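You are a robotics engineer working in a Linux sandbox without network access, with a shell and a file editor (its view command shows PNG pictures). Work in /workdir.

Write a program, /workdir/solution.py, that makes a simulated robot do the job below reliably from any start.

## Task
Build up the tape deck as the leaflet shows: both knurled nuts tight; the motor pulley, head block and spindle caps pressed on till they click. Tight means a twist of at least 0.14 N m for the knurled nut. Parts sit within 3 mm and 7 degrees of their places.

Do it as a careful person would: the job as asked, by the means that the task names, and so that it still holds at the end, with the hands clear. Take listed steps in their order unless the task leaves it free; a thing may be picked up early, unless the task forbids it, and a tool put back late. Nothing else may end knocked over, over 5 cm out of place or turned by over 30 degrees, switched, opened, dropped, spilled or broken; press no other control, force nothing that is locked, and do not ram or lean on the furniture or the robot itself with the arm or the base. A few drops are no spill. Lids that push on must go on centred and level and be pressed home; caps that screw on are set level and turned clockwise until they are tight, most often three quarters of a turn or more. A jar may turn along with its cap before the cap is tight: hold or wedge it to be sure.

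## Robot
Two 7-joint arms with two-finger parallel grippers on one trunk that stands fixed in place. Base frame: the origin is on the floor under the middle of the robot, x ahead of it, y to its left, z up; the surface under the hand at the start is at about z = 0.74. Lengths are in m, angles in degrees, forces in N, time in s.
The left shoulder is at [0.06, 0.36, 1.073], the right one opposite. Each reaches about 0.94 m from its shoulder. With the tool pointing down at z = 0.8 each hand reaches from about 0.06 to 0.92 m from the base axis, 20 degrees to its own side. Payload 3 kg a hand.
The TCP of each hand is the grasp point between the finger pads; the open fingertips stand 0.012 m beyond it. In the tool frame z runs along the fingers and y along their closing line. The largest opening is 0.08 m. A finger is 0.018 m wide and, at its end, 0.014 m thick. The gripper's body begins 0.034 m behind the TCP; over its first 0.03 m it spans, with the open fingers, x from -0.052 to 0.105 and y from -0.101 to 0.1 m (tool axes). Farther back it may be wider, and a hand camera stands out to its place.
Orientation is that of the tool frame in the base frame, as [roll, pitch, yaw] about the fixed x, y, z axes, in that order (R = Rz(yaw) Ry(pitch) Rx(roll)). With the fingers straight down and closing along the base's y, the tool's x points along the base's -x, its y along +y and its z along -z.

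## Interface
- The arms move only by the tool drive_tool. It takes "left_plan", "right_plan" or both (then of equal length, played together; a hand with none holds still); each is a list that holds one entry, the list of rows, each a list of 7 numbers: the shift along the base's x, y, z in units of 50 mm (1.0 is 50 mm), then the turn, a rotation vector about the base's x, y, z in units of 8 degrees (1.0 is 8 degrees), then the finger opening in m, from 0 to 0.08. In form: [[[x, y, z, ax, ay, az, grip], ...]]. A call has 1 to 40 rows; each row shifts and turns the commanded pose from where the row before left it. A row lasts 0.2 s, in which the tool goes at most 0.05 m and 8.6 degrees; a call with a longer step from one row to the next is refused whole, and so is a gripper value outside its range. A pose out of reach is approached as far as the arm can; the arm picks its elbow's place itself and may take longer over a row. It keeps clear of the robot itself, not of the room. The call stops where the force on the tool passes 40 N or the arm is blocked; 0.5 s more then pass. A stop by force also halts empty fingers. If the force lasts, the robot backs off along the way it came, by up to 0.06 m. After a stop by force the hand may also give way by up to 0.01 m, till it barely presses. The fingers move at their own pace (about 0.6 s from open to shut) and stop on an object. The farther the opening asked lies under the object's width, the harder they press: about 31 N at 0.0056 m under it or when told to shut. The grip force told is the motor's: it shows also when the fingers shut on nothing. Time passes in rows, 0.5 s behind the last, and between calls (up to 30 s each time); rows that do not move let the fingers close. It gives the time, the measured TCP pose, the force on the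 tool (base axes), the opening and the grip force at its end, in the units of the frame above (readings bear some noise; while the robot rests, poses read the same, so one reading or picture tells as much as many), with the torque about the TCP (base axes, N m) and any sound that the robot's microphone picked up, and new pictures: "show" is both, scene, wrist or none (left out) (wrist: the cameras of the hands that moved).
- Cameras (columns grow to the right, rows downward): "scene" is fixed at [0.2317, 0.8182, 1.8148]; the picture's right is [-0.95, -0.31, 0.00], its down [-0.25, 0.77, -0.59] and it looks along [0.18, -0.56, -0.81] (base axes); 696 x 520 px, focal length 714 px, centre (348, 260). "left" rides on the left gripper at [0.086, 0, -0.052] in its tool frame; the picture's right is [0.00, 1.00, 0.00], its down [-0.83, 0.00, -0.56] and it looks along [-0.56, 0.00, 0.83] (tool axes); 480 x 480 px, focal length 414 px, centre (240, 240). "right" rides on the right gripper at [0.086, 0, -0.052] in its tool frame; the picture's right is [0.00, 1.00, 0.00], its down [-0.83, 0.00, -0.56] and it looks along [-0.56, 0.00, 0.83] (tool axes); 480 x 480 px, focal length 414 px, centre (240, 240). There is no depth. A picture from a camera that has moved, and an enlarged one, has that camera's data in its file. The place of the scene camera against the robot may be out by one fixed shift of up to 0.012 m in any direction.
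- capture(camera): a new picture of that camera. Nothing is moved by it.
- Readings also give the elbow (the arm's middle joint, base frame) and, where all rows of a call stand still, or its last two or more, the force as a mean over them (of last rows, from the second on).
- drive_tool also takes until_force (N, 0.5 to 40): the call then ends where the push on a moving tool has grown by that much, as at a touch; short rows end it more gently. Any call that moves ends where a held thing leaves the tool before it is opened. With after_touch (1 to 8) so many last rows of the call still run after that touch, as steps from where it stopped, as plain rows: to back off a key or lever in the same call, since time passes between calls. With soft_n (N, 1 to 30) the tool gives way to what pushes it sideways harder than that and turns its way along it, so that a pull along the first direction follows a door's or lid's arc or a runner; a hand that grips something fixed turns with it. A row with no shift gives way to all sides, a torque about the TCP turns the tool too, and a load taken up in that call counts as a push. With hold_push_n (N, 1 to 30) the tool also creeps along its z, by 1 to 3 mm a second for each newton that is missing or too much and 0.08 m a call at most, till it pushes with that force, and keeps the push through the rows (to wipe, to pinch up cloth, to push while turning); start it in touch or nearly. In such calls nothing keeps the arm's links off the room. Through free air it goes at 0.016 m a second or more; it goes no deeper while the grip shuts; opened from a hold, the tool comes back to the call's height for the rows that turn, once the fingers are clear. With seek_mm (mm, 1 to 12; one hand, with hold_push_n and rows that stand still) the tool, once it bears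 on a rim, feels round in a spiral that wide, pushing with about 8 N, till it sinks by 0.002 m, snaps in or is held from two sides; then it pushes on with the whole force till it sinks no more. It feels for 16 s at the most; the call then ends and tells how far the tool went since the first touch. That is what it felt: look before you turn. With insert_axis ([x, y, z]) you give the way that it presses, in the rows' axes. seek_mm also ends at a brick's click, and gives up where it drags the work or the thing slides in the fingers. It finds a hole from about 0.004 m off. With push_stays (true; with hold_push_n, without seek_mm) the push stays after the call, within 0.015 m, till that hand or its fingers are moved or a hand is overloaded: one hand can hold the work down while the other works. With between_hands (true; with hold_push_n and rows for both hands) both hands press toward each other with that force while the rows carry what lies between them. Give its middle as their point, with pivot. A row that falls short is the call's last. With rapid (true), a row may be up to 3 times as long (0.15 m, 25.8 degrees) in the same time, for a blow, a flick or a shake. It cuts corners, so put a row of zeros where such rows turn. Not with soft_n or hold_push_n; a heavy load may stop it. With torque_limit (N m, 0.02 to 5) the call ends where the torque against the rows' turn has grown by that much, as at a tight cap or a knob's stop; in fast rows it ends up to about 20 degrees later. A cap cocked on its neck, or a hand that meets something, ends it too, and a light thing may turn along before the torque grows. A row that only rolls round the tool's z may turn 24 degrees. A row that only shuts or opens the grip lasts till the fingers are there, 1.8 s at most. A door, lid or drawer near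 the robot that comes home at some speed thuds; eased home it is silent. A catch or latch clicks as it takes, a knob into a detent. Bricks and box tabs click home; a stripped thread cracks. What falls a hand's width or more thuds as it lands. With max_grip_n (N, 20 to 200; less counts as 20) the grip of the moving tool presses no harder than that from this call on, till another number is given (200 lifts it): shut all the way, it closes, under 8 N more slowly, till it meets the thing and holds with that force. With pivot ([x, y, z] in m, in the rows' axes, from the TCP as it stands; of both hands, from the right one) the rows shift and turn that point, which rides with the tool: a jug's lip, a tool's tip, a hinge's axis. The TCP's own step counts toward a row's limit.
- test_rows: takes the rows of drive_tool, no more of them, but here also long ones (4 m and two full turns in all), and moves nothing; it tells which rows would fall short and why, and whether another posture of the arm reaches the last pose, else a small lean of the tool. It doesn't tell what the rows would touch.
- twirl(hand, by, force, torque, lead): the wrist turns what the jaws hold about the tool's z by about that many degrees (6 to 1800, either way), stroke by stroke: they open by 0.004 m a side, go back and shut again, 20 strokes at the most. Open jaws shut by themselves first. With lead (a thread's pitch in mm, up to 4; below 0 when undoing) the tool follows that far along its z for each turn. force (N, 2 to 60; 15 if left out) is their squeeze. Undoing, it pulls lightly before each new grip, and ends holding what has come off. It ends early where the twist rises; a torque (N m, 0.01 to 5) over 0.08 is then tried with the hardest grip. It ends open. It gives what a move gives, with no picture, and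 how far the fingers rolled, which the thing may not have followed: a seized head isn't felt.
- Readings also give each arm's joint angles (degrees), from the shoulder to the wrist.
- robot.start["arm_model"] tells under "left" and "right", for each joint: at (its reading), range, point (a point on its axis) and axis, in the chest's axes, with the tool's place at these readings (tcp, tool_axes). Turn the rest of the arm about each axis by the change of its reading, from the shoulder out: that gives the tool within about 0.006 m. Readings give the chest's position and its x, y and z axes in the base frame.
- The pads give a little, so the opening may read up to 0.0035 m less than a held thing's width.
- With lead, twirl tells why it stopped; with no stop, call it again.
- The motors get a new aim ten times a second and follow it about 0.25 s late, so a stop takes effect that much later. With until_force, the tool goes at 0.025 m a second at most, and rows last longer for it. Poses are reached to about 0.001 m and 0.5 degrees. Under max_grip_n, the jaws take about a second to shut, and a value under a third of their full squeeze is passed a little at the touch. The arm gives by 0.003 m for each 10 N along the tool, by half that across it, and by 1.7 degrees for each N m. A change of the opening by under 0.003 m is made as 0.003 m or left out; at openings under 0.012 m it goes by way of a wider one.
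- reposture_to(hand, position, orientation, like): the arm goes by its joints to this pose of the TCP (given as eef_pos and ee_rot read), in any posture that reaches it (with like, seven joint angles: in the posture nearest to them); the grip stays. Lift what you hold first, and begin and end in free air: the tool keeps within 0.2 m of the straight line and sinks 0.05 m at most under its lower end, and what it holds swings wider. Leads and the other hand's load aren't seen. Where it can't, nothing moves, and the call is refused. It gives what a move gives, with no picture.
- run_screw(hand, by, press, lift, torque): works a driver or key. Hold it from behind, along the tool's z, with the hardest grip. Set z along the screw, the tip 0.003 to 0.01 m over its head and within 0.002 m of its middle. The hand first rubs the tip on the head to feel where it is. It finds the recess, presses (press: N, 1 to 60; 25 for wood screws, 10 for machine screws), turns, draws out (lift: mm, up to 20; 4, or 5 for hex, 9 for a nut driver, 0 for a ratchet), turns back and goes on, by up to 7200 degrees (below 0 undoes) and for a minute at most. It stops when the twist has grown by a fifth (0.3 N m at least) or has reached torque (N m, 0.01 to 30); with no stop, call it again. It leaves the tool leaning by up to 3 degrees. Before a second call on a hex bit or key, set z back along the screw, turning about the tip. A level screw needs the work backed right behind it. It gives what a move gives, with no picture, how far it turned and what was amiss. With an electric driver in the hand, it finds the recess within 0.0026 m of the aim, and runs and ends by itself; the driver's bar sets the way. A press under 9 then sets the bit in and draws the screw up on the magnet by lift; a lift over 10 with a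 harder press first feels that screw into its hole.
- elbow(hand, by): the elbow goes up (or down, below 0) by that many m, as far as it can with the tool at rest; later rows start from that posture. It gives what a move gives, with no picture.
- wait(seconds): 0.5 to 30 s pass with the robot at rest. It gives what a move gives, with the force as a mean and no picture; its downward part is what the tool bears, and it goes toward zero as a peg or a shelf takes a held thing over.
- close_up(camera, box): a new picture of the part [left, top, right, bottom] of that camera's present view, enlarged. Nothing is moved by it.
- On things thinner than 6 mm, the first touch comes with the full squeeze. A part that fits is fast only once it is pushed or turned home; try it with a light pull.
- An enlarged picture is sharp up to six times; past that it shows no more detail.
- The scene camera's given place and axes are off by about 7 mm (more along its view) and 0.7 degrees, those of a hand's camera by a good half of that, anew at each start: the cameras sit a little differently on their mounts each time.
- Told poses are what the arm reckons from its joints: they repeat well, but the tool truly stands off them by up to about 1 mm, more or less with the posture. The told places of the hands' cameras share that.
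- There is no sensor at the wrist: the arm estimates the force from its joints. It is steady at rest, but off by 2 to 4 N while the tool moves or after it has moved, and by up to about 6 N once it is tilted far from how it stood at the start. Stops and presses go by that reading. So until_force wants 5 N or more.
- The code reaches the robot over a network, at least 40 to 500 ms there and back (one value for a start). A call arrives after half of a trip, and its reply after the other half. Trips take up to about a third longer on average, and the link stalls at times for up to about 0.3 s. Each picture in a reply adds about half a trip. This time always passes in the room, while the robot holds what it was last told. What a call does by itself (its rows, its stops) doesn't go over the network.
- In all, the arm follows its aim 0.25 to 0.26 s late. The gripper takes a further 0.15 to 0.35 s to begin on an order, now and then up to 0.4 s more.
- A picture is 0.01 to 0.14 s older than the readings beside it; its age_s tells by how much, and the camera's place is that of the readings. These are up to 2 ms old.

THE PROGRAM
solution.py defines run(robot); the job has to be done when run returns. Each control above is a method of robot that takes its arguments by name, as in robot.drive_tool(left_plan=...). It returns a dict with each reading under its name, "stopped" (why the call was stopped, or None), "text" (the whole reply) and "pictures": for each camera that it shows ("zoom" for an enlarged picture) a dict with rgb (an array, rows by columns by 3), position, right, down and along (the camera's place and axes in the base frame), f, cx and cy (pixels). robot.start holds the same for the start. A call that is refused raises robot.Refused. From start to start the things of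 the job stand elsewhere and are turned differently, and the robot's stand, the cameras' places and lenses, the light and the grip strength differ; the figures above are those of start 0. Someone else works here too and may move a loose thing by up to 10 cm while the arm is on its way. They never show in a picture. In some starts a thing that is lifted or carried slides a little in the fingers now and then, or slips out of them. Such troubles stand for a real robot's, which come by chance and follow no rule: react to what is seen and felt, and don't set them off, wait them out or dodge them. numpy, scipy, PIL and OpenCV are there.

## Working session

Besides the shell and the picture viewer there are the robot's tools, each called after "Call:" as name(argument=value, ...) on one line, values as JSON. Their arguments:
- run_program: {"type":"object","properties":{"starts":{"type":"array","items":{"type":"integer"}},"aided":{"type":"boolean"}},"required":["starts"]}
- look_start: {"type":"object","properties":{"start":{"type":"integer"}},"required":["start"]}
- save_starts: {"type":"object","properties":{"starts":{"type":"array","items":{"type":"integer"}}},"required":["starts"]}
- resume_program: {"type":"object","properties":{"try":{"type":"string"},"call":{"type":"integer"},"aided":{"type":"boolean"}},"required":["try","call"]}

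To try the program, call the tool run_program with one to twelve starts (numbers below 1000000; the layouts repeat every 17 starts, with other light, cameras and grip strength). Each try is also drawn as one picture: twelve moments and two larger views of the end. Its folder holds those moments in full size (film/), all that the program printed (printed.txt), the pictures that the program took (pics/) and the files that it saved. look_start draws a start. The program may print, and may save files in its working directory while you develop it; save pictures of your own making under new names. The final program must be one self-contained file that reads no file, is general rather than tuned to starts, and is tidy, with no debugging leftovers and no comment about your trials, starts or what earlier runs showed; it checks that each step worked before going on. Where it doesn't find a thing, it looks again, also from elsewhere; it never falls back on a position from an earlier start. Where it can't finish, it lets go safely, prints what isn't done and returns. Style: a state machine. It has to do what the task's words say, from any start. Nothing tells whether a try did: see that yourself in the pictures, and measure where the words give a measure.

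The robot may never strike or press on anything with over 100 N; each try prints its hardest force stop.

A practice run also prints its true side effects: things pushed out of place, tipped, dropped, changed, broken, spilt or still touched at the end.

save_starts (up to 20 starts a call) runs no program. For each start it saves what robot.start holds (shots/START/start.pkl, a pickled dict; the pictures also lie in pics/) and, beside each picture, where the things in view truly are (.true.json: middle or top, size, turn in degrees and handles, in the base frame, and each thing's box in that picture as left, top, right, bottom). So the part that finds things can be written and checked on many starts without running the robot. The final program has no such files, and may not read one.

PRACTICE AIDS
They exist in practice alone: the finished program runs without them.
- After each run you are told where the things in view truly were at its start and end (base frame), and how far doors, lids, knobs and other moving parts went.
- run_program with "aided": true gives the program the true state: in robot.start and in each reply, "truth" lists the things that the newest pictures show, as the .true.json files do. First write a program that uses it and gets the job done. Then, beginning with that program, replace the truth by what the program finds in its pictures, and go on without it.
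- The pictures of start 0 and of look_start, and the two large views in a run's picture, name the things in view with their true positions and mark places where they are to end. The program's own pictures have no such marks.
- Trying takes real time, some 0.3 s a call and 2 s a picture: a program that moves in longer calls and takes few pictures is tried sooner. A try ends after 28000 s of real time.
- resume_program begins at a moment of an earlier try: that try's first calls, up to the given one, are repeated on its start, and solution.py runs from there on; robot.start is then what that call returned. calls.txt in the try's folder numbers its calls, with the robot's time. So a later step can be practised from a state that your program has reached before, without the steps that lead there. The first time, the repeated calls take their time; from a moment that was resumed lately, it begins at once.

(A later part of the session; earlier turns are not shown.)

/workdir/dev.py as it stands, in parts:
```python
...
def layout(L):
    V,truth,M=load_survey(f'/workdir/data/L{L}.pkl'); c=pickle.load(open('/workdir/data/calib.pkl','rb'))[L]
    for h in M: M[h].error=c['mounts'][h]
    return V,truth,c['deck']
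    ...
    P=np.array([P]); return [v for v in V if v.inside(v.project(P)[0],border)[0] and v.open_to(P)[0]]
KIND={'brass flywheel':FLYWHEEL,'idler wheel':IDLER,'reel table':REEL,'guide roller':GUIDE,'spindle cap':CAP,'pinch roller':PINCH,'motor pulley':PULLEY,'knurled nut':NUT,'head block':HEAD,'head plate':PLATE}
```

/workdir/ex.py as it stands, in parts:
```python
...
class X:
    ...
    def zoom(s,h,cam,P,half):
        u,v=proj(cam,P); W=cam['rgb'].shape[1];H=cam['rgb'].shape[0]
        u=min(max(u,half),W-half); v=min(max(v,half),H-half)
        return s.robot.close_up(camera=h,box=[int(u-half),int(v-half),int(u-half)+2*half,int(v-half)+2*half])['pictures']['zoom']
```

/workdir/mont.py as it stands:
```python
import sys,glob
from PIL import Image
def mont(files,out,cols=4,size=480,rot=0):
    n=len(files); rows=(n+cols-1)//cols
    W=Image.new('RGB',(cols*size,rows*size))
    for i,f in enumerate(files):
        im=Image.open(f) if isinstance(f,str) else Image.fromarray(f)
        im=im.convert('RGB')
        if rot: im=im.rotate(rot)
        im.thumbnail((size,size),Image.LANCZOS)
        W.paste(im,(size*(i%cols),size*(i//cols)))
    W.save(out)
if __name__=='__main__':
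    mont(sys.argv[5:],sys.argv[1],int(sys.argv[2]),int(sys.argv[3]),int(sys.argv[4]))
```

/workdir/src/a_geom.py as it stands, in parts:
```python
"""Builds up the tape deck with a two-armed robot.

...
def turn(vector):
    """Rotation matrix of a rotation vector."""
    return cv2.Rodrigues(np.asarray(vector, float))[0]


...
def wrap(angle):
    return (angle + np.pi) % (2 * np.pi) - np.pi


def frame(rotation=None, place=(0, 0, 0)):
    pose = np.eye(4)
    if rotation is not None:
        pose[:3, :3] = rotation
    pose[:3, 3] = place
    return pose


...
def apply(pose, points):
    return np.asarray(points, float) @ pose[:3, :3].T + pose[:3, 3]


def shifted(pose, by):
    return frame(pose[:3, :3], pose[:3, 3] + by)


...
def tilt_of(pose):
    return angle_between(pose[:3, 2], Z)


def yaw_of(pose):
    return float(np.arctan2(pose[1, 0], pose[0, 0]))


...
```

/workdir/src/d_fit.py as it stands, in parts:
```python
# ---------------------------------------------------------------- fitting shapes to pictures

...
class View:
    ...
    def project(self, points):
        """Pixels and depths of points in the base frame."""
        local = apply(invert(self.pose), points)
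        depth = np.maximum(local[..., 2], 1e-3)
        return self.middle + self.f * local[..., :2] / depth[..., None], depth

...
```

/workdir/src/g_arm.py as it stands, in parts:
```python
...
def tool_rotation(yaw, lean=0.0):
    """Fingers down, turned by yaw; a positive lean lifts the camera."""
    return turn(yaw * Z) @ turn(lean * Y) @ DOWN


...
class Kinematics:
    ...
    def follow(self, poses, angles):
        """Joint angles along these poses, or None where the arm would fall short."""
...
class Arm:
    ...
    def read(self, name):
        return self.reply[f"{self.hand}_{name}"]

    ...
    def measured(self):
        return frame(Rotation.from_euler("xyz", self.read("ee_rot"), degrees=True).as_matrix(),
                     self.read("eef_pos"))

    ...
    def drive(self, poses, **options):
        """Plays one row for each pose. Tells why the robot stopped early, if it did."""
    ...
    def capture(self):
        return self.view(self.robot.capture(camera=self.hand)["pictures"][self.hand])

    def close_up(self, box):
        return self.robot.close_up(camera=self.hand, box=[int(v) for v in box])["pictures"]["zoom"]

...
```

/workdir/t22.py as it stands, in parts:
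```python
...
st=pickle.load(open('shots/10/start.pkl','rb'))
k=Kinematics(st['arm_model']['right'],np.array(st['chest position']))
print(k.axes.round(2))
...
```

View /workdir/start0/pics/000_scene.png

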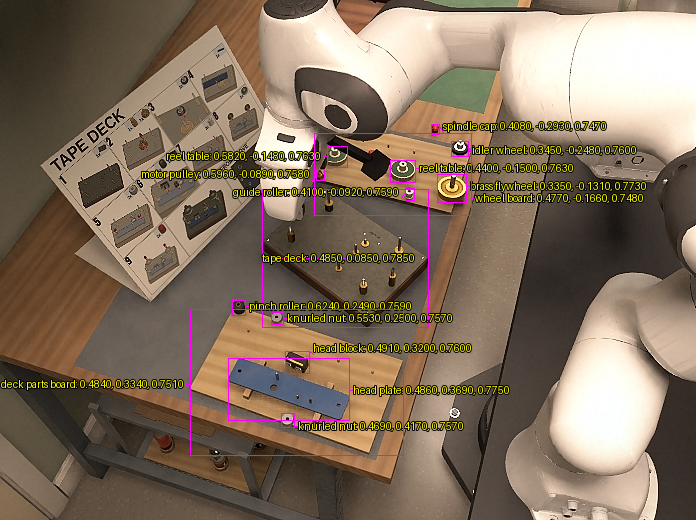

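```bash
cd /workdir && cat > t23.py <<'E'
from dev import *
labels=pickle.load(open('data/labels.pkl','rb')); FIX=pickle.load(open('data/fix.pkl','rb')); C=pickle.load(open('data/calib.pkl','rb'))
sh={'L':np.array([.06,.36]),'R':np.array([.06,-.36])}
for L in range(17):
    d=C[L]['deck']; r=lambda p:'%.2f/%.2f'%tuple(np.linalg.norm(p[:2]-s) for s in sh.values())
    print(L,'deck',d[:2,3],int(yaw_of(d)/DEG),r(d[:3,3]),'leaf',FIX[L]['leaf'][:2,3])
    print('   ',' '.join('%s%d(%s)'%(KIND[o['name']].name[:3] if o['name']!='head plate' else 'PL',tilt_of(o['pose'])/DEG,r(o['pose'][:3,3])) for o in labels[L]))
E
python t23.py
```

```text
0 deck [0.48 0.09] 157 0.51/0.62 leaf [0.73 0.08]
    fly0(0.56/0.36) idl0(0.67/0.31) ree0(0.64/0.43) gui0(0.82/0.58) ree0(0.73/0.56) gui0(0.57/0.44) PL0(0.42/0.84) pin0(0.57/0.83) mot86(0.71/0.61) spi90(0.75/0.35) spi0(0.70/0.49) hea0(0.43/0.80) knu1(0.50/0.78) knu8(0.41/0.88)
1 deck [0.48 0.14] 176 0.48/0.65 leaf [0.71 0.12]
    fly0(0.49/0.43) idl0(0.58/0.39) ree0(0.59/0.51) gui0(0.77/0.61) ree0(0.68/0.64) gui90(0.83/0.61) PL0(0.43/0.89) pin0(0.57/0.91) mot85(0.61/0.47) spi0(0.66/0.49) spi0(0.69/0.53) hea25(0.59/0.87) knu0(0.31/0.75) knu92(0.27/0.79)
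2 deck [0.56 0.13] 93 0.55/0.70 leaf [0.82 0.14]
    fly0(0.60/0.53) idl0(0.67/0.51) ree0(0.71/0.63) gui0(0.78/0.58) ree0(0.81/0.70) gui0(0.87/0.68) PL0(0.58/0.97) pin0(0.46/0.85) mot86(0.81/0.77) spi0(0.81/0.62) spi0(0.74/0.51) hea0(0.63/0.91) knu174(0.77/1.10) knu178(0.40/0.78)
3 deck [ 0.63 -0.02] -24 0.68/0.67 leaf [ 0.86 -0.05]
    fly0(0.76/0.46) idl0(0.83/0.48) ree0(0.78/0.56) gui89(0.83/0.67) ree0(0.89/0.67) gui1(0.96/0.71) PL0(0.58/0.84) pin0(0.68/0.87) mot87(0.90/0.63) spi91(1.03/0.66) spi0(0.89/0.56) hea90(0.51/0.67) knu1(0.44/0.75) knu2(0.64/0.79)
4 deck [0.51 0.09] 24 0.53/0.64 leaf [ 0.76 -0.  ]
    fly19(0.56/0.42) idl0(0.66/0.37) ree0(0.68/0.50) gui1(0.76/0.54) ree0(0.73/0.59) gui90(0.81/0.51) PL0(0.47/0.87) pin0(0.60/0.92) mot86(0.70/0.45) spi145(0.89/0.60) spi0(0.79/0.61) hea0(0.33/0.77) knu2(0.54/0.85) knu179(0.62/0.84)
5 deck [0.58 0.08] 152 0.59/0.68 leaf [0.79 0.12]
    fly0(0.61/0.45) idl0(0.66/0.42) ree0(0.68/0.52) gui0(0.74/0.51) ree0(0.79/0.52) gui0(0.81/0.72) PL0(0.51/0.90) pin0(0.52/0.86) mot86(0.82/0.66) spi0(0.78/0.58) spi0(0.76/0.54) hea1(0.65/0.98) knu1(0.45/0.76) knu1(0.63/0.91)
6 deck [0.51 0.04] -96 0.55/0.60 leaf [0.72 0.09]
    fly0(0.62/0.41) idl0(0.75/0.43) ree0(0.73/0.33) gui0(0.80/0.59) ree0(0.72/0.55) gui0(0.70/0.44) PL0(0.42/0.80) pin0(0.52/0.78) mot86(0.80/0.44) spi0(0.76/0.61) spi0(0.85/0.55) hea1(0.57/0.84) knu2(0.45/0.72) knu1(0.40/0.69)
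7 deck [0.56 0.09] -92 0.56/0.67 leaf [ 0.74 -0.  ]
    fly19(0.57/0.46) idl0(0.69/0.35) ree0(0.65/0.49) gui0(0.80/0.56) ree0(0.73/0.59) gui0(0.75/0.65) PL0(0.48/0.87) pin0(0.59/0.90) mot86(0.71/0.54) spi0(0.84/0.64) spi0(0.78/0.60) hea1(0.32/0.79) knu1(0.57/0.85) knu2(0.61/0.85)
8 deck [0.59 0.1 ] -172 0.59/0.71 leaf [0.82 0.05]
    fly0(0.76/0.63) idl34(0.67/0.41) ree0(0.65/0.59) gui0(0.86/0.71) ree0(0.80/0.58) gui0(0.78/0.74) PL0(0.53/0.93) pin0(0.49/0.82) mot132(0.71/0.46) spi0(0.63/0.45) spi0(0.71/0.56) hea1(0.50/0.87) knu1(0.38/0.80) knu4(0.41/0.89)
9 deck [0.61 0.18] -89 0.58/0.77 leaf [0.81 0.16]
    fly0(0.55/0.49) idl0(0.64/0.45) ree0(0.72/0.55) gui1(0.80/0.73) ree0(0.72/0.72) gui0(0.70/0.61) PL0(0.54/0.98) pin90(0.61/1.06) mot86(0.60/0.54) spi90(0.90/0.77) spi0(0.66/0.51) hea88(0.46/0.83) knu3(0.38/0.83) knu1(0.47/0.90)
10 deck [ 0.45 -0.01] 35 0.54/0.52 leaf [ 0.66 -0.01]
    fly0(0.63/0.30) idl30(0.69/0.23) ree0(0.69/0.38) gui0(0.73/0.33) ree22(0.79/0.34) gui0(0.75/0.47) PL0(0.39/0.73) pin0(0.36/0.65) mot89(0.72/0.55) spi86(0.80/0.24) spi88(0.89/0.54) hea0(0.53/0.78) knu3(0.41/0.68) knu0(0.38/0.62)
11 deck [ 0.56 -0.02] -89 0.63/0.60 leaf [ 0.77 -0.01]
    fly19(0.67/0.35) idl0(0.75/0.38) ree1(0.92/0.60) gui0(0.90/0.55) ree0(0.81/0.60) gui0(0.84/0.53) PL0(0.49/0.79) pin0(0.58/0.80) mot87(0.91/0.63) spi0(0.72/0.41) spi0(0.85/0.50) hea88(0.35/0.65) knu1(0.35/0.72) knu1(0.51/0.74)
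12 deck [0.64 0.14] -12 0.62/0.77 leaf [0.85 0.01]
    fly20(0.58/0.54) idl26(0.91/0.74) ree0(0.73/0.65) gui0(0.65/0.53) ree0(0.79/0.73) gui0(0.81/0.65) PL0(0.58/0.97) pin1(0.71/0.98) mot86(0.73/0.52) spi87(0.84/0.59) spi90(0.81/0.55) hea26(0.46/0.79) knu1(0.56/0.86) knu87(0.66/1.07)
13 deck [0.66 0.19] -90 0.62/0.81 leaf [0.84 0.23]
    fly0(0.64/0.62) idl0(0.72/0.68) ree0(0.63/0.50) gui0(0.73/0.64) ree0(0.75/0.76) gui89(0.77/0.59) PL0(0.57/1.00) pin0(0.70/1.01) mot86(0.67/0.57) spi0(0.85/0.75) spi0(0.82/0.77) hea1(0.58/0.94) knu2(0.69/1.03) knu0(0.51/0.87)
14 deck [0.52 0.08] -91 0.54/0.64 leaf [0.69 0.07]
    fly0(0.61/0.32) idl30(0.71/0.37) ree0(0.63/0.51) gui0(0.69/0.51) ree0(0.55/0.42) gui0(0.82/0.59) PL0(0.42/0.84) pin0(0.55/0.83) mot86(0.71/0.62) spi0(0.73/0.49) spi0(0.76/0.60) hea1(0.40/0.74) knu2(0.35/0.73) knu1(0.31/0.68)
15 deck [0.59 0.05] 9 0.61/0.67 leaf [ 0.81 -0.01]
    fly0(0.66/0.49) idl0(0.71/0.45) ree0(0.74/0.54) gui1(0.83/0.70) ree0(0.78/0.62) gui0(0.78/0.40) PL0(0.54/0.86) pin90(0.67/0.85) mot86(0.86/0.57) spi0(0.80/0.50) spi0(0.82/0.49) hea1(0.60/0.80) knu2(0.55/0.76) knu2(0.42/0.74)
16 deck [ 0.46 -0.03] -91 0.56/0.52 leaf [0.62 0.09]
    fly0(0.63/0.27) idl31(0.76/0.26) ree0(0.74/0.42) gui0(0.82/0.50) ree21(0.79/0.34) gui90(0.69/0.20) PL0(0.38/0.73) pin0(0.27/0.62) mot86(0.76/0.52) spi0(0.81/0.40) spi91(0.89/0.59) hea26(0.46/0.65) knu2(0.33/0.63) knu2(0.51/0.80)
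```

```bash
cd /workdir && cat > ex2.py <<'E'
from dev import *
class Ex:
    def __init__(s,robot,L):
        s.r=robot; s.A={h:Arm(robot,h) for h in HANDS}
        s.truth=pickle.load(open(f'/workdir/data/L{L}.pkl','rb'))['truth']
        s.lab=pickle.load(open('/workdir/data/labels.pkl','rb'))[L]
        t=[t for t in s.truth if t['name']=='tape deck'][0]
        s.deck=frame(turn(Z*t['yaw']*DEG),(*t['centre'][:2],0.74)); s.n=0
    def parts(s,name): return [o for o in s.lab if o['name']==name]
    def pin(s,name,h=None):
        p=PINS[name]; return apply(s.deck,np.array([p[0],p[1],DECK_TOP+(p[3] if h is None else h)])*MM)
    def go(s,a,goal,pace=0.045,**k):
        for e in (0,1,-1):
            L=leg(a.aim,goal,pace,e)
            if a.joints.follow(L,a.angles): break
        else: print('NO PATH',a.hand,goal[:3,3]); L=leg(a.aim,goal,pace)
        r=a.drive(L,**k)
        if r: print('   stopped:',r)
        return r
    def rep(s,a,tag,ref=None):
        m=a.measured[:3,3]; r=a.reply
        print('%-22s t=%.1f'%(tag,r['time']),'pos',(m-(0 if ref is None else ref))*1e3,'aim',(a.aim[:3,3]-(0 if ref is None else ref))*1e3,'F',np.array(a.read('ft_force')),'T',np.array(a.read('ft_torque')),'w %.1f g %.0f'%(a.opening*1e3,a.read('grasp_force')),{k:v for k,v in r.items() if not any(w in k for w in ('left_','right_','chest','text','pictures','time','truth','arm_model')) and v is not None})
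    def grip(s,a,w,n=1,**k):
        a.grip=w; a.drive([a.aim]*n,**k)
    def az(s,a,p): o=np.array(p)-a.joints.shoulder; return np.arctan2(o[1],o[0])
    def park(s,a): s.go(a,frame(DOWN,a.aim[:3,3]*[1,1,0]+[0,0,max(a.aim[2,3],1.0)])); s.go(a,frame(DOWN,(0.40,a.side*0.58,1.12)))
    def pick(s,a,p,yaw,w):
        R=tool_rotation(yaw); a.grip=w
        s.go(a,frame(R,(p[0],p[1],0.92))); s.go(a,frame(R,p),0.03); s.grip(a,0); s.rep(a,'gripped',p); s.go(a,frame(R,(p[0],p[1],0.92)),0.03)
    def snap(s,a,P,half=0.03):
        v=a.capture(); uv,d=v.project(np.array(P)); h=max(40,half*v.f/d); uv=np.clip(uv,h,480-h); a.close_up([*(uv-h),*(uv+h)])
E
cat > solution.py <<'E'
import sys; sys.path.insert(0,'/workdir')
from ex2 import *
def run(robot):
    E=Ex(robot,5); Lf,Rt=E.A['left'],E.A['right']
    E.park(Lf)
    def put(a,o,gz,seat,tip,w,yaw=None,yaw2=None,off=(0,0,0),force=8,name=''):
        c=np.array(o['truth']['centre']); foot=np.r_[c[:2],o['pose'][2,3]-0.0007]
        E.pick(a,foot+gz*MM*Z,E.az(a,c) if yaw is None else yaw,w)
        R=tool_rotation(E.az(a,seat) if yaw2 is None else yaw2); goal=seat+gz*MM*Z
        E.go(a,frame(R,(*goal[:2],0.92))); E.go(a,frame(R,goal+off+(tip+6)*MM*Z),0.03); E.rep(a,name+' hover',goal); E.snap(a,seat+tip*MM*Z)
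        E.go(a,frame(R,goal+off-3*MM*Z),0.003,until_force=force); E.rep(a,name+' down',goal)
        return goal
    def leave(a,w):
        E.grip(a,w); E.go(a,shifted(a.aim,(0.92-a.aim[2,3])*Z),0.03)
    g=put(Rt,E.parts('brass flywheel')[0],37,E.pin('flywheel'),26,0.035,name='fly'); print(Rt.reply['text']); leave(Rt,0.03)
    g=put(Rt,E.parts('idler wheel')[0],22,E.pin('idler'),22,0.035,name='idler',off=(0.0015,0,0)); leave(Rt,0.025)
    E.park(Rt)
    o=E.parts('head plate')[0]; y0=o['truth']['yaw']*DEG; y0=yaw_of(o['pose']); a=Lf
    seat=apply(E.deck,(0,-.047,.058)); 
    k=np.pi*round(wrap(y0-E.az(a,o['pose'][:3,3]))/np.pi)
    g=put(a,o,8,seat,16,0.07,yaw=y0+k,yaw2=yaw_of(E.deck)+k,name='plate'); leave(a,0.06)
    for i,o in enumerate(E.parts('knurled nut')):
        g=put(a,o,14,E.pin('stud %d'%(i+1),27),11,0.04,name='nut')
        for j in range(3):
            r=robot.twirl(hand='left',by=720,force=15,torque=0.2,lead=1.0*(i+1)); a.reply=r; a.aim=a.measured; print(r['text']); E.rep(a,'twirl',g); E.snap(a,g-0.01*Z)
        a.grip=0.04; leave(a,0.04)
    o=E.parts('head block')[0]; y0=yaw_of(o['pose'])+np.pi/2; k=np.pi*round(wrap(y0-E.az(a,o['pose'][:3,3]))/np.pi)
    g=put(a,o,18,apply(E.deck,(-.032,-.036,.063)),9,0.06,yaw=y0+k,yaw2=yaw_of(E.deck)+np.pi/2+k,name='head')
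    for f in (12,18,25,32):
        a.drive([a.aim]*5,hold_push_n=f); a.aim=a.measured; E.rep(a,'push %d'%f,g)
    print(a.reply['text'])
    leave(a,0.05); E.park(a); a=Rt
    for i,o in enumerate(E.parts('reel table')):
        g=put(a,o,26,E.pin('reel %d'%(i+1)),36,0.04,name='reel',off=(0,0.0025*i,0))
        if a.measured[2,3]>g[2]+0.005:
            a.drive([a.aim]*2,hold_push_n=10,seek_mm=5); a.aim=a.measured; print(a.reply['text']); E.rep(a,'seek',g)
        leave(a,0.03)
    for i,o in enumerate(E.parts('spindle cap')):
        g=put(a,o,13,E.pin('reel %d'%(i+1),44),10,0.04,name='cap')
        for f in (12,18,25,32):
            a.drive([a.aim]*5,hold_push_n=f); a.aim=a.measured; E.rep(a,'push %d'%f,g)
        E.snap(a,g-0.01*Z)
        leave(a,0.03)
    E.park(a)
E
```

```text
(no output)
```

Call:
run_program(starts=[39], aided=true)

```text
start 39: the program crashed; ended at 422 s after 90 calls; force stops 1, the hardest at 40 N; side effects: none; picture: runs/013_start39/film.png
truly, at the start (base frame, m): tape deck middle [0.575, 0.081, 0.785], turned 153.0 degrees; brass flywheel middle [0.438, -0.115, 0.773], turned 4.0 degrees; idler wheel middle [0.441, -0.176, 0.76], turned -95.0 degrees; reel table middle [0.526, -0.129, 0.763], turned -108.0 degrees; guide roller middle [0.548, -0.198, 0.759], turned -76.0 degrees; reel table middle [0.564, -0.251, 0.763], turned -85.0 degrees; guide roller middle [0.728, -0.103, 0.759], turned 3.0 degrees; head plate middle [0.565, 0.381, 0.775], turned 0.0 degrees; pinch roller middle [0.579, 0.328, 0.759], turned 155.0 degrees; motor pulley middle [0.685, -0.181, 0.758], turned 76.0 degrees; spindle cap middle [0.616, -0.181, 0.758], turned 131.0 degrees; spindle cap middle [0.579, -0.197, 0.758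], turned 77.0 degrees; head block middle [0.708, 0.371, 0.76], turned 177.0 degrees; knurled nut middle [0.495, 0.264, 0.757], turned 119.0 degrees; knurled nut middle [0.691, 0.291, 0.757], turned -67.0 degrees; wheel board middle [0.59, -0.17, 0.748], turned -90.0 degrees
truly, at the end (base frame, m): tape deck middle [0.574, 0.082, 0.785], turned 153.0 degrees; brass flywheel middle [0.572, 0.128, 0.801], turned 9.0 degrees; idler wheel middle [0.552, 0.087, 0.79], turned -80.0 degrees; wheel board middle [0.59, -0.17, 0.748], turned -90.0 degrees; putty tin middle [0.67, -0.425, 0.757], turned -100.0 degrees
O PATH left [0.71 0.37 0.92]
NO PATH left [0.71 0.37 0.77]
gripped                t=408.2 pos [-102.2  -111.7    -0.16] aim [0. 0. 0.] F [ 0.4 -2.1  1. ] T [-0.07  0.11 -0.04] w 0.0 g 32 {"left joints allow a turn about the tool's z of": [0.0, -330.0], 'stops so far': '1, the hardest at 40 N'}
NO PATH left [0.71 0.37 0.92]
NO PATH left [0.62 0.1  0.92]
NO PATH left [0.62 0.1  0.84]
head hover             t=414.0 pos [-102.26 -111.05   15.  ] aim [ 0.  0. 15.] F [ 0.9 -0.6 -0.2] T [-0.17  0.02  0.06] w 0.0 g 32 {"left joints allow a turn about the tool's z of": [0.0, -360.0], 'stops so far': '1, the hardest at 40 N'}
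NO PATH left [0.62 0.1  0.82]
head down              t=416.4 pos [-102.86 -111.75   -2.8 ] aim [ 0.  0. -3.] F [-0.3 -0.4 -0.3] T [-0.08 -0.01  0.06] w 0.0 g 32 {"left joints allow a turn about the tool's z of": [0.0, -360.0], 'stops so far': '1, the hardest at 40 N'}
push 12                t=418.1 pos [-102.66 -111.45  -28.1 ] aim [-102.66 -111.45  -28.1 ] F [-0.3  0.4  0. ] T [-0.24 -0.04  0.13] w 0.0 g 32 {"left joints allow a turn about the tool's z of": [0.0, -360.0], 'stops so far': '1, the hardest at 40 N'}
push 18                t=419.8 pos [-102.26 -111.85  -58.4 ] aim [-102.26 -111.85  -58.4 ] F [ 0.6 -0.4 -0.9] T [-0.12  0.18 -0.01] w 0.0 g 32 {"left joints allow a turn about the tool's z of": [0.0, -320.0], 'stops so far': '1, the hardest at 40 N'}
push 25                t=421.4 pos [-102.56 -111.45  -69.  ] aim [-102.56 -111.45  -69.  ] F [-4.6  5.6 24.6] T [0.24 0.16 0.05] w 0.0 g 32 {"left joints allow a turn about the tool's z of": [0.0, -320.0], 'stops so far': '1, the hardest at 40 N'}
Traceback (most recent call last):
  File "solution.py", line 30, in run
    a.drive([a.aim]*5,hold_push_n=f); a.aim=a.measured; E.rep(a,'push %d'%f,g)
    ~~~~~~~^^^^^^^^^^^^^^^^^^^^^^^^^
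  File "/workdir/src/g_arm.py", line 139, in drive
    self.reply = self.robot.drive_tool(**{f"{self.hand}_plan": [rows]}, **options)
                 ~~~~~~~~~~~~~~~~~~~~~^^^^^^^^^^^^^^^^^^^^^^^^^^^^^^^^^^^^^^^^^^^^
Refused: 32 is not a number from 1 to 30
```

```bash
cd /workdir && ls runs/013_start39 runs/013_start39/pics; cut -c1-420 runs/013_start39/printed.txt | sed 's/{"[a-z]* joints allow[^]]*\]/{/' | head -150
```

```text
runs/013_start39:
calls.txt
film
film.png
pics
printed.txt
solution.py

runs/013_start39/pics:
000_left.json
000_left.png
000_right.json
000_right.png
000_scene.json
000_scene.png
011_right.json
011_right.png
012_zoom.json
012_zoom.png
025_right.json
025_right.png
026_zoom.json
026_zoom.png
043_left.json
043_left.png
044_zoom.json
044_zoom.png
057_left.json
057_left.png
058_zoom.json
058_zoom.png
063_left.json
063_left.png
064_zoom.json
064_zoom.png
067_left.json
067_left.png
068_zoom.json
068_zoom.png
071_left.json
071_left.png
072_zoom.json
072_zoom.png
082_left.json
082_left.png
083_zoom.json
083_zoom.png
087_left.json
087_left.png
088_zoom.json
088_zoom.png
091_left.json
091_left.png
092_zoom.json
092_zoom.png
095_left.json
095_left.png
096_zoom.json
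096_zoom.png
105_left.json
105_left.png
106_zoom.json
106_zoom.png
gripped                t=9.5 pos [ 0.    0.2  -0.38] aim [0. 0. 0.] F [0.9 0.1 1.4] T [-0.07  0.06  0.  ] w 9.7 g 41 {}
fly hover              t=15.0 pos [-0.    0.06 31.2 ] aim [ 0.  0. 32.] F [ 0.3  0.7 -2.6] T [-0.32 -0.01 -0.09] w 9.7 g 41 {}
fly down               t=18.8 pos [ 1.1   0.46 -0.9 ] aim [ 0.  0. -3.] F [3.  3.1 0.9] T [-0.18  0.05  0.03] w 9.7 g 41 {}
time: 18.8
left_eef_pos: [0.4008, 0.5795, 1.12]
left_ee_rot: [-180.0, -0.1, 180.0]
left_ft_force: [1.5, -0.6, -0.2]
left_ft_torque: [-0.01, 0.28, -0.08]
left_grip_width: 0.08
left_grasp_force: 0.1
left_joint angles: [-9.9, -28.9, -20.0, 138.4, -10.2, 69.3, -23.9]
left_elbow: [-0.028, 0.3729, 1.387]
right_eef_pos: [0.5742, 0.1262, 0.8141]
right_ee_rot: [-179.9, 0.4, -136.7]
right_ft_force: [3.0, 3.1, 0.9]
right_ft_torque: [-0.18, 0.05, 0.03]
right_grip_width: 0.0097
right_grasp_force: 40.9
right_joint angles: [31.4, 47.8, 14.6, 87.5, -15.1, 46.3, 8.6]
right_elbow: [0.2949, -0.1919, 1.2259]
right joints allow a turn about the tool's z of: [140.0, -240.0]
chest position: [0.0003, -0.0, 1.073]
chest axes: [[1.0, 0.0, -0.0001], [0.0, 1.0, 0.0], [0.0001, 0.0, 1.0]]
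gripped                t=27.8 pos [ 0.1  -0.3  -0.08] aim [0. 0. 0.] F [-1.   0.4  0.8] T [-0.04 -0.09  0.05] w 12.9 g 41 {}
idler hover            t=33.5 pos [ 1.47 -0.07 28.1 ] aim [ 1.5  0.  28. ] F [-0.2  1.1 -0.3] T [-0.22 -0.02 -0.02] w 12.9 g 41 {}
idler down             t=37.1 pos [ 1.47  0.43 -0.4 ] aim [ 1.5  0.  -3. ] F [-3.4  4.3  3.4] T [-0.13  0.15  0.02] w 12.7 g 41 {}
   stopped: stopped in row 7 (left hand): the force on the tool passed its limit at 40 N (the readings are from after the stop); the commanded pose is now the measured one
gripped                t=54.2 pos [-0.1  -0.6   9.74] aim [ 0.1  -0.6  10.04] F [ 0.2 -0.3 -1.2] T [-0.27  0.1   0.08] w 0.0 g 32 {, 'stops so far': '1, the hardest at 40 N'}
plate hover            t=64.5 pos [-1.24  0.42 21.2 ] aim [ 0.  0. 22.] F [-0.5 -1.3  0. ] T [ 0.02  0.12 -0.16] w 0.0 g 32 {, 'stops so far': '1, the hardest at 40 N'}
plate down             t=67.6 pos [-1.54 -0.48 -2.2 ] aim [ 0.  0. -3.] F [-0.3 -1.   3.4] T [-0.08  0.17 -0.05] w 0.0 g 32 {, 'stops so far': '1, the hardest at 40 N'}
gripped                t=80.5 pos [-1.   -0.9  -1.42] aim [0. 0. 0.] F [ 1.1 -0.1  1. ] T [-0.25  0.09  0.  ] w 18.3 g 41 {, 'stops so far': '1, the hardest at 40 N'}
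nut hover              t=86.0 pos [-1.16 -1.33 16.3 ] aim [ 0.  0. 17.] F [ 0.5  0.  -0.7] T [0.   0.08 0.1 ] w 18.3 g 41 {, 'stops so far': '1, the hardest at 40 N'}
   stopped: stopped in row 6 (left hand): the force on the tool changed by as much as was asked; the commanded pose now lies on the row's line, as far along as the tool got
nut down               t=88.3 pos [-0.46 -1.93  8.8 ] aim [-0.46 -1.93  8.8 ] F [-0.3 -1.2 -0.3] T [ 0.04  0.01 -0.03] w 18.1 g 41 {'stopped': "stopped in row 6 (left hand): the force on the tool changed by as much as was asked; the commanded pose now lies on the row's line, as far along as the tool got", "left joints allow a turn about the tool's z of": [240.0, -140.0], 'stops so far': '1, the hardest at 40 N', 'sto
time: 128.9
left_eef_pos: [0.6734, 0.0839, 0.8256]
left_ee_rot: [-179.8, -0.2, -24.7]
left_ft_force: [0.9, 0.2, -0.3]
left_mean force: [0.84, 0.34, -0.22]
left_ft_torque: [-0.15, 0.08, -0.15]
left_grip_width: 0.0293
left_grasp_force: 0.0
left_joint angles: [-8.2, 48.1, 37.7, 96.2, -37.6, 48.8, -158.8]
left_elbow: [0.3429, 0.3502, 1.2348]
right_eef_pos: [0.4012, -0.5791, 1.1196]
right_ee_rot: [179.9, 0.2, -179.8]
right_ft_force: [0.6, 1.2, 0.1]
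right_mean force: [0.54, 1.13, 0.1]
right_ft_torque: [-0.23, -0.06, -0.03]
right_grip_width: 0.0248
right_grasp_force: 0.0
right_joint angles: [-2.4, -30.5, -26.3, 138.4, -13.7, 69.8, -20.9]
right_elbow: [-0.0378, -0.3922, 1.3829]
chest position: [0.0002, -0.0, 1.073]
chest axes: [[1.0, 0.0, 0.0], [0.0, 1.0, 0.0], [0.0, 0.0, 1.0]]
stops so far: 1, the hardest at 40 N
fingers rolled: 720.0
strokes: 5
twirl                  t=128.9 pos [0.44 0.07 8.6 ] aim [0.44 0.07 8.6 ] F [ 0.9  0.2 -0.3] T [-0.15  0.08 -0.15] w 29.3 g 0 {'stops so far': '1, the hardest at 40 N', 'fingers rolled': 720.0, 'strokes': 5}
time: 178.0
left_eef_pos: [0.6732, 0.0838, 0.8257]
left_ee_rot: [-179.8, -0.6, -25.2]
left_ft_force: [1.1, -1.0, 1.0]
left_mean force: [1.19, -1.07, 0.91]
left_ft_torque: [-0.11, 0.17, 0.08]
left_grip_width: 0.03
left_grasp_force: 0.0
left_joint angles: [-7.8, 47.6, 37.0, 96.7, -37.0, 47.8, -159.5]
left_elbow: [0.3421, 0.348, 1.2371]
right_eef_pos: [0.4012, -0.5791, 1.1197]
right_ee_rot: [179.9, 0.2, -179.8]
right_ft_force: [0.0, 1.7, 0.3]
right_mean force: [-0.01, 1.64, 0.39]
right_ft_torque: [-0.28, 0.11, 0.06]
right_grip_width: 0.0248
right_grasp_force: 0.0
right_joint angles: [-2.5, -30.5, -26.3, 138.4, -13.7, 69.8, -20.9]
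right_elbow: [-0.0378, -0.3922, 1.3829]
chest position: [0.0002, -0.0, 1.073]
chest axes: [[1.0, 0.0, 0.0], [0.0, 1.0, 0.0], [0.0, 0.0, 1.0]]
stops so far: 1, the hardest at 40 N
fingers rolled: 720.0
strokes: 5
twirl                  t=178.0 pos [ 0.24 -0.03  8.7 ] aim [ 0.24 -0.03  8.7 ] F [ 1.1 -1.   1. ] T [-0.11  0.17  0.08] w 30.0 g 0 {'stops so far': '1, the hardest at 40 N', 'fingers rolled': 720.0, 'strokes': 5}
time: 227.1
left_eef_pos: [0.6734, 0.0839, 0.8247]
left_ee_rot: [180.0, -0.7, -25.0]
left_ft_force: [1.3, -0.6, -0.6]
left_mean force: [1.3, -0.73, -0.54]
left_ft_torque: [-0.05, 0.03, -0.08]
left_grip_width: 0.0289
left_grasp_force: 0.0
left_joint angles: [-7.9, 47.8, 37.1, 96.7, -37.1, 47.7, -159.3]
left_elbow: [0.3422, 0.3489, 1.237]
right_eef_pos: [0.4012, -0.5791, 1.1197]
right_ee_rot: [179.9, 0.2, -179.8]
right_ft_force: [-0.8, 1.5, 1.3]
right_mean force: [-0.66, 1.48, 1.23]
right_ft_torque: [-0.28, 0.06, 0.04]
right_grip_width: 0.0248
right_grasp_force: 0.1
right_joint angles: [-2.5, -30.5, -26.3, 138.4, -13.7, 69.8, -20.9]
right_elbow: [-0.0378, -0.3922, 1.3829]
chest position: [0.0002, -0.0, 1.073]
chest axes: [[1.0, 0.0, 0.0], [0.0, 1.0, 0.0], [0.0, 0.0, 1.0]]
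stops so far: 1, the hardest at 40 N
fingers rolled: 720.0
strokes: 5
twirl                  t=227.1 pos [0.44 0.07 7.7 ] aim [0.44 0.07 7.7 ] F [ 1.3 -0.6 -0.6] T [-0.05  0.03 -0.08] w 28.9 g 0 {'stops so far': '1, the hardest at 40 N', 'fingers rolled': 720.0, 'strokes': 5}
gripped                t=240.6 pos [-0.8  -1.4  -0.72] aim [0. 0. 0.] F [ 0.7 -0.2 -0.4] T [-0.16  0.15 -0.02] w 17.8 g 41 {, 'stops so far': '1, the hardest at 40 N'}
nut hover              t=246.0 pos [-0.41 -0.92 16.8 ] aim [ 0.  0. 17.] F [ 1.6 -0.7  0.5] T [-0.12  0.15 -0.04] w 17.8 g 41 {, 'stops so far': '1, the hardest at 40 N'}
   stopped: stopped in row 5 (left hand): the force on the tool changed by as much as was asked; the commanded pose now lies on the row's line, as far along as the tool got
nut down               t=248.0 pos [-0.51 -1.22 10.2 ] aim [-0.51 -1.22 10.2 ] F [ 1.1 -0.6  0.4] T [-0.25  0.02  0.04] w 17.8 g 41 {'stopped': "stopped in row 5 (left hand): the force on the tool changed by as much as was asked; the commanded pose now lies on the row's line, as far along as the tool got", "left joints allow a turn about the tool's z of": [250.0, -160.0], 'stops so far': '1, the hardest at 40 N', 'st
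time: 270.0
left_eef_pos: [0.521, 0.1619, 0.8244]
left_ee_rot: [-179.2, 0.0, 106.3]
left_ft_force: [-1.0, -2.1, -0.8]
left_mean force: [-0.35, -1.9, -0.81]
left_ft_torque: [0.12, -0.13, -0.08]
left_grip_width: 0.0044
left_grasp_force: 21.1
left_joint angles: [-0.3, 20.3, 21.6, 136.0, -15.6, 26.5, -39.5]
left_elbow: [0.242, 0.3309, 1.343]
right_eef_pos: [0.4012, -0.5791, 1.1197]
right_ee_rot: [179.9, 0.2, -179.8]
right_ft_force: [-0.2, 0.9, 1.1]
right_mean force: [-0.18, 0.87, 0.97]
right_ft_torque: [-0.17, 0.01, -0.08]
right_grip_width: 0.0248
right_grasp_force: 0.1
right_joint angles: [-2.5, -30.5, -26.2, 138.4, -13.7, 69.7, -21.0]
right_elbow: [-0.0378, -0.3922, 1.3829]
chest position: [0.0002, -0.0, 1.073]
chest axes: [[1.0, 0.0, 0.0], [0.0, 1.0, 0.0], [0.0, 0.0, 1.0]]
stops so far: 1, the hardest at 40 N
fingers rolled: 230.0
strokes: 2
stopped: the grip shut on nothing
twirl                  t=270.0 pos [ 1.29 -0.02  7.4 ] aim [ 1.29 -0.02  7.4 ] F [-1.  -2.1 -0.8] T [ 0.12 -0.13 -0.08] w 4.4 g 21 {'stopped': 'the grip shut on nothing', 'stops so far': '1, the hardest at 40 N', 'fingers rolled': 230.0, 'strokes': 2}
time: 335.1
left_eef_pos: [0.5193, 0.1622, 0.8238]
left_ee_rot: [179.8, -0.6, -91.9]
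left_ft_force: [0.6, -1.6, 0.0]
left_mean force: [0.31, -1.84, -0.22]
left_ft_torque: [0.11, 0.03, -0.11]
left_grip_width: 0.0113
left_grasp_force: 0.0
left_joint angles: [-50.7, 55.4, 70.9, 131.0, -71.6, 54.4, -203.5]
left_elbow: [0.2949, 0.5239, 1.2298]
right_eef_pos: [0.4012, -0.5791, 1.1196]
```

```bash
cd /workdir && python - <<'E'
from dev import *
lab=pickle.load(open('data/labels.pkl','rb'))[5]
for o in lab:
    if 'head' in o['name']: print(o['name'],o['pose'],o['truth'])
p='runs/013_start39/pics/'
mont([p+x for x in ('011_right.png','012_zoom.png','025_right.png','026_zoom.png','057_left.png','058_zoom.png','064_zoom.png','083_zoom.png')],'v/a.png',4,380)
E
grep -n "twirl\|stop" runs/013_start39/calls.txt | cut -c1-200 | head
```

```text
head plate [[ 1.   -0.   -0.    0.57]
 [ 0.    1.    0.    0.38]
 [ 0.   -0.    1.    0.76]
 [ 0.    0.    0.    1.  ]] {'name': 'head plate', 'centre': [0.565, 0.381, 0.775], 'size': [0.196, 0.044, 0.026], 'yaw': 0.0, 'tilt': 0, 'foot_top_z': [0.762, 0.788]}
head block [[-1.   -0.05  0.    0.71]
 [ 0.05 -1.    0.03  0.37]
 [ 0.    0.03  1.    0.75]
 [ 0.    0.    0.    1.  ]] {'name': 'head block', 'centre': [0.708, 0.371, 0.76], 'size': [0.036, 0.022, 0.021], 'yaw': 177.0, 'tilt': 0, 'foot_top_z': [0.75, 0.771]}
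47:47 128.9 s twirl
50:50 178.0 s twirl
53:53 227.1 s twirl
67:67 270.0 s twirl
70:70 335.1 s twirl
73:73 399.1 s twirl
```

View /workdir/v/a.png

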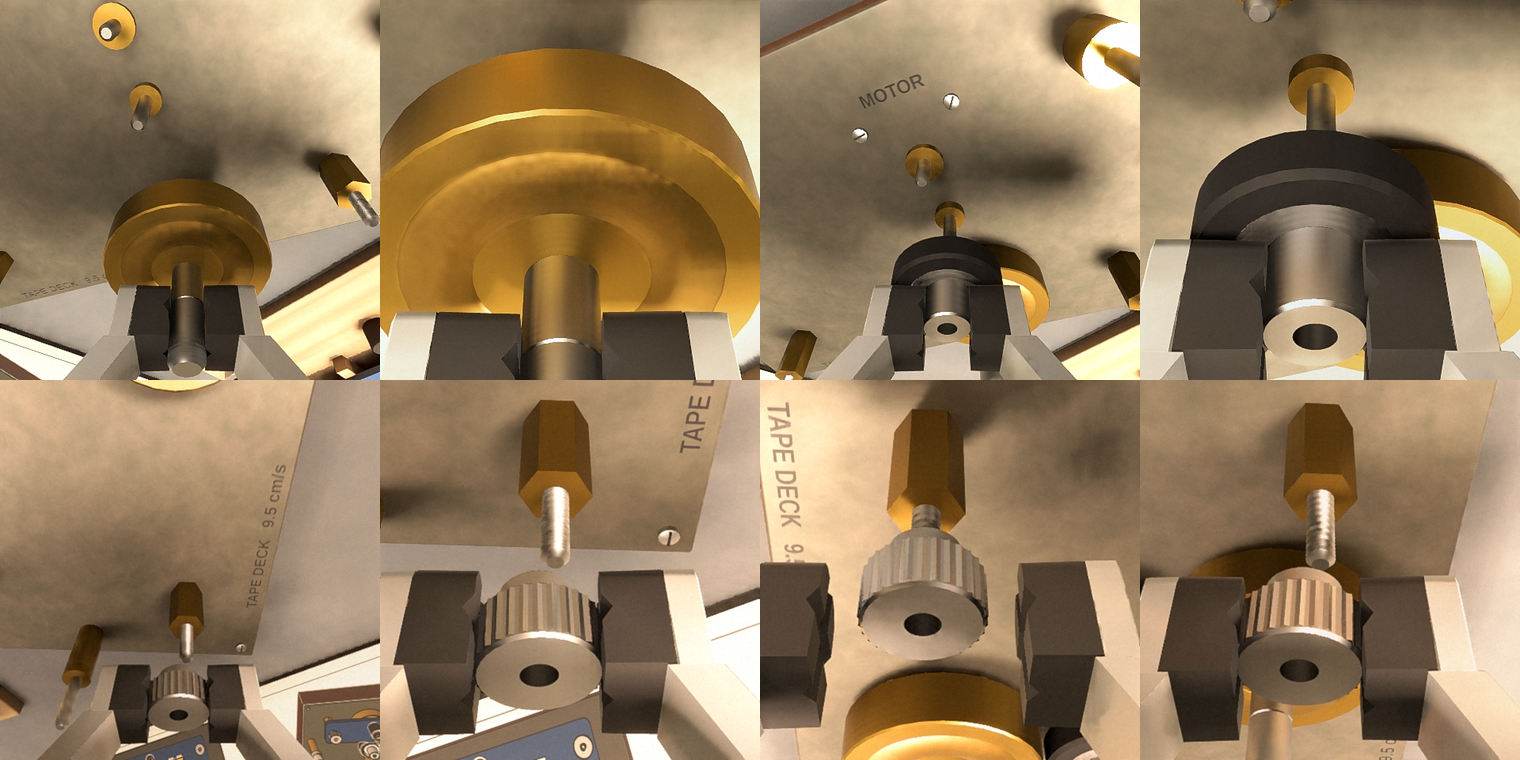

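```bash
cd /workdir && sed -n 18,32p runs/013_start39/calls.txt; python - <<'E'
s=open('ex2.py').read()
s=s.replace("for w in ('left_','right_','chest','text','pictures','time','truth','arm_model'))","for w in ('left','right','chest','text','pictures','time','truth','arm_model','stops so','stopped in'))")
s=s.replace("{k:v for k,v in r.items()","{k:(v[:60] if isinstance(v,str) else v) for k,v in r.items()").replace("if r: print('   stopped:',r)","if r: print('   stopped:',r[:80])")
open('ex2.py','w').write(s)
E
cat > solution.py <<'E'
import sys; sys.path.insert(0,'/workdir')
from ex2 import *
def run(robot):
    E=Ex(robot,5); Lf,Rt=E.A['left'],E.A['right']
    def put(a,o,gz,seat,tip,w,yaw=None,yaw2=None,off=(0,0,0),force=8,name='',sh=0*X,sh2=0*X):
        c=np.array(o['truth']['centre']); foot=np.r_[c[:2],o['pose'][2,3]-0.0007]
        E.pick(a,foot+gz*MM*Z+sh,E.az(a,c) if yaw is None else yaw,w)
        R=tool_rotation(E.az(a,seat) if yaw2 is None else yaw2); goal=seat+gz*MM*Z+sh2
        E.go(a,frame(R,(*goal[:2],0.92))); E.go(a,frame(R,goal+off+(tip+6)*MM*Z),0.03); E.rep(a,name+' hover',goal); E.snap(a,seat+tip*MM*Z)
        E.go(a,frame(R,goal+off-3*MM*Z),0.003,until_force=force); E.rep(a,name+' down',goal)
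        return goal
    def leave(a,w):
        E.grip(a,w); E.go(a,shifted(a.aim,(0.92-a.aim[2,3])*Z),0.03)
    o=E.parts('head plate')[0]; y0=yaw_of(o['pose']); a=Lf
    seat=apply(E.deck,(0,-.047,.058)); 
    g=put(a,o,8,seat,16,0.058,yaw=y0,yaw2=yaw_of(E.deck),name='plate',sh=-0.015*X,sh2=-0.015*E.deck[:3,0]); leave(a,0.055)
    for i,o in enumerate(E.parts('knurled nut')):
        g=put(a,o,14,E.pin('stud %d'%(i+1),27),11,0.04,name='nut')
        for j in range(3):
            r=robot.twirl(hand='left',by=720*(1-2*i),force=15,torque=0.2,lead=1.0); a.reply=r; a.aim=a.measured; E.rep(a,'twirl',g); E.snap(a,g-0.01*Z)
            if r['stopped']: break
        a.grip=0.04; leave(a,0.04)
    robot.capture(camera='left')
E
```

```text
18 31.9 s drive_tool
19 33.5 s drive_tool
20 33.7 s capture
21 34.0 s close_up
22 37.1 s drive_tool
23 39.0 s drive_tool
24 40.8 s drive_tool
25 43.1 s drive_tool
26 47.9 s drive_tool
27 50.4 s drive_tool
28 52.5 s drive_tool
29 54.2 s drive_tool
30 56.0 s drive_tool
31 62.9 s drive_tool
32 64.5 s drive_tool
```

```bash
cd /workdir && python - <<'E'
s=open('ex2.py').read()
s=s.replace("        s.r=robot;","        robot.start.setdefault('arm_model',pickle.load(open('/workdir/shots/5/start.pkl','rb'))['arm_model'])\n        s.r=robot;")
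open('ex2.py','w').write(s)
E
```

```text
(no output)
```

Call:
resume_program(try="runs/013_start39", call=26, aided=true)

```text
start 39: the program ran to its end; ended at 299 s after 46 calls; force stops 0; side effects: none; picture: runs/014_start39/film.png
truly, at the start (base frame, m): tape deck middle [0.575, 0.081, 0.785], turned 153.0 degrees; brass flywheel middle [0.438, -0.115, 0.773], turned 4.0 degrees; idler wheel middle [0.441, -0.176, 0.76], turned -95.0 degrees; reel table middle [0.526, -0.129, 0.763], turned -108.0 degrees; guide roller middle [0.548, -0.198, 0.759], turned -76.0 degrees; reel table middle [0.564, -0.251, 0.763], turned -85.0 degrees; guide roller middle [0.728, -0.103, 0.759], turned 3.0 degrees; head plate middle [0.565, 0.381, 0.775], turned 0.0 degrees; pinch roller middle [0.579, 0.328, 0.759], turned 155.0 degrees; motor pulley middle [0.685, -0.181, 0.758], turned 76.0 degrees; spindle cap middle [0.616, -0.181, 0.758], turned 131.0 degrees; spindle cap middle [0.579, -0.197, 0.758], turned 77.0 degrees; head block middle [0.708, 0.371, 0.76], turned 177.0 degrees; knurled nut middle [0.495, 0.264, 0.757], turned 119.0 degrees; knurled nut middle [0.691, 0.291, 0.757], turned -67.0 degrees; wheel board middle [0.59, -0.17, 0.748], turned -90.0 degrees
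truly, at the end (base frame, m): tape deck middle [0.575, 0.081, 0.785], turned 153.0 degrees; brass flywheel middle [0.574, 0.127, 0.801], turned 14.0 degrees; idler wheel middle [0.553, 0.086, 0.79], turned -80.0 degrees; head plate middle [0.597, 0.123, 0.811], turned 153.0 degrees; knurled nut middle [0.663, 0.081, 0.813], turned -64.0 degrees; knurled nut middle [0.521, 0.164, 0.815], turned 36.0 degrees; deck parts board middle [0.565, 0.346, 0.751], turned -90.0 degrees; tape deck leaflet middle [0.886, 0.131, 0.873], turned -83.0 degrees; wheel board middle [0.59, -0.17, 0.748], turned -90.0 degrees
gripped                t=54.1 pos [0.1  0.5  0.64] aim [0. 0. 0.] F [ 0.3 -0.4  0.3] T [-0.11  0.13  0.08] w 43.6 g 41 {}
plate hover            t=64.7 pos [ 0.4   0.23 22.5 ] aim [ 0.  0. 22.] F [ 0.2 -1.5 -0.3] T [-0.07  0.13 -0.13] w 43.6 g 41 {}
   stopped: stopped in row 10 (left hand): the force on the tool changed by as much as was a
plate down             t=68.1 pos [0.8  0.43 0.6 ] aim [0.8  0.43 0.6 ] F [-0.2 -0.5  1.4] T [-0.24 -0.13 -0.06] w 43.6 g 40 {'stopped': 'stopped in row 10 (left hand): the force on the tool changed'}
gripped                t=80.8 pos [ 0.2   1.6  -0.42] aim [0. 0. 0.] F [-1.2 -0.3  0. ] T [-0.01 -0.04 -0.05] w 17.9 g 41 {}
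nut hover              t=87.1 pos [ 0.64  2.57 17.2 ] aim [ 0.  0. 17.] F [ 0.4 -0.4  0.5] T [-0.11 -0.01 -0.13] w 17.9 g 41 {}
   stopped: stopped in row 6 (left hand): the force on the tool changed by as much as was as
nut down               t=89.3 pos [ 0.64  2.47 10.5 ] aim [ 0.64  2.47 10.5 ] F [ 1.8 -0.4  0.8] T [-0.14  0.17  0.07] w 17.9 g 41 {'stopped': 'stopped in row 6 (left hand): the force on the tool changed '}
twirl                  t=111.8 pos [-9.76 -3.03 10.  ] aim [-9.76 -3.03 10.  ] F [ 0.2 -0.9 -1.1] T [0.1  0.1  0.12] w 13.7 g 17 {'stopped': 'the grip shut on nothing', 'fingers rolled': 220.0, 'strokes': 2}
gripped                t=121.3 pos [ 0.    0.   -0.42] aim [0. 0. 0.] F [1.  0.  0.1] T [-0.13  0.14 -0.07] w 17.7 g 41 {}
nut hover              t=126.7 pos [ 0.09  0.38 17.3 ] aim [ 0.  0. 17.] F [-1.   0.1 -1.8] T [-0.09 -0.02  0.04] w 17.7 g 41 {}
   stopped: stopped in row 6 (left hand): the force on the tool changed by as much as was as
nut down               t=128.9 pos [0.99 0.38 9.9 ] aim [0.99 0.38 9.9 ] F [-0.5 -0.5  1. ] T [-0.03  0.   -0.03] w 17.7 g 41 {'stopped': 'stopped in row 6 (left hand): the force on the tool changed '}
twirl                  t=192.4 pos [1.19 1.78 9.1 ] aim [1.19 1.78 9.1 ] F [ 1.1 -0.1  0.2] T [-0.18  0.33 -0.01] w 29.3 g 0 {'fingers rolled': -720.0, 'strokes': 8}
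twirl                  t=243.5 pos [0.79 2.18 9.  ] aim [0.79 2.18 9.  ] F [ 1.3 -0.6 -1.4] T [-0.21  0.16 -0.09] w 29.3 g 0 {'fingers rolled': -720.0, 'strokes': 6}
twirl                  t=295.2 pos [1.49 1.78 9.  ] aim [1.49 1.78 9.  ] F [ 0.8 -2.7  0.1] T [ 0.13  0.01 -0.08] w 29.0 g 0 {'fingers rolled': -720.0, 'strokes': 6}
```

```bash
cd /workdir && ls runs/014_start39/pics | grep zoom.png; python - <<'E'
from dev import *
p='runs/013_start39/pics/'; import glob
q=sorted(glob.glob('runs/014_start39/pics/*zoom.png'))[-7:]
mont([p+x for x in ('064_zoom.png','068_zoom.png','072_zoom.png')]+q,'v/a.png',5,300)
E
```

```text
045_zoom.png
059_zoom.png
065_zoom.png
077_zoom.png
082_zoom.png
086_zoom.png
090_zoom.png
```

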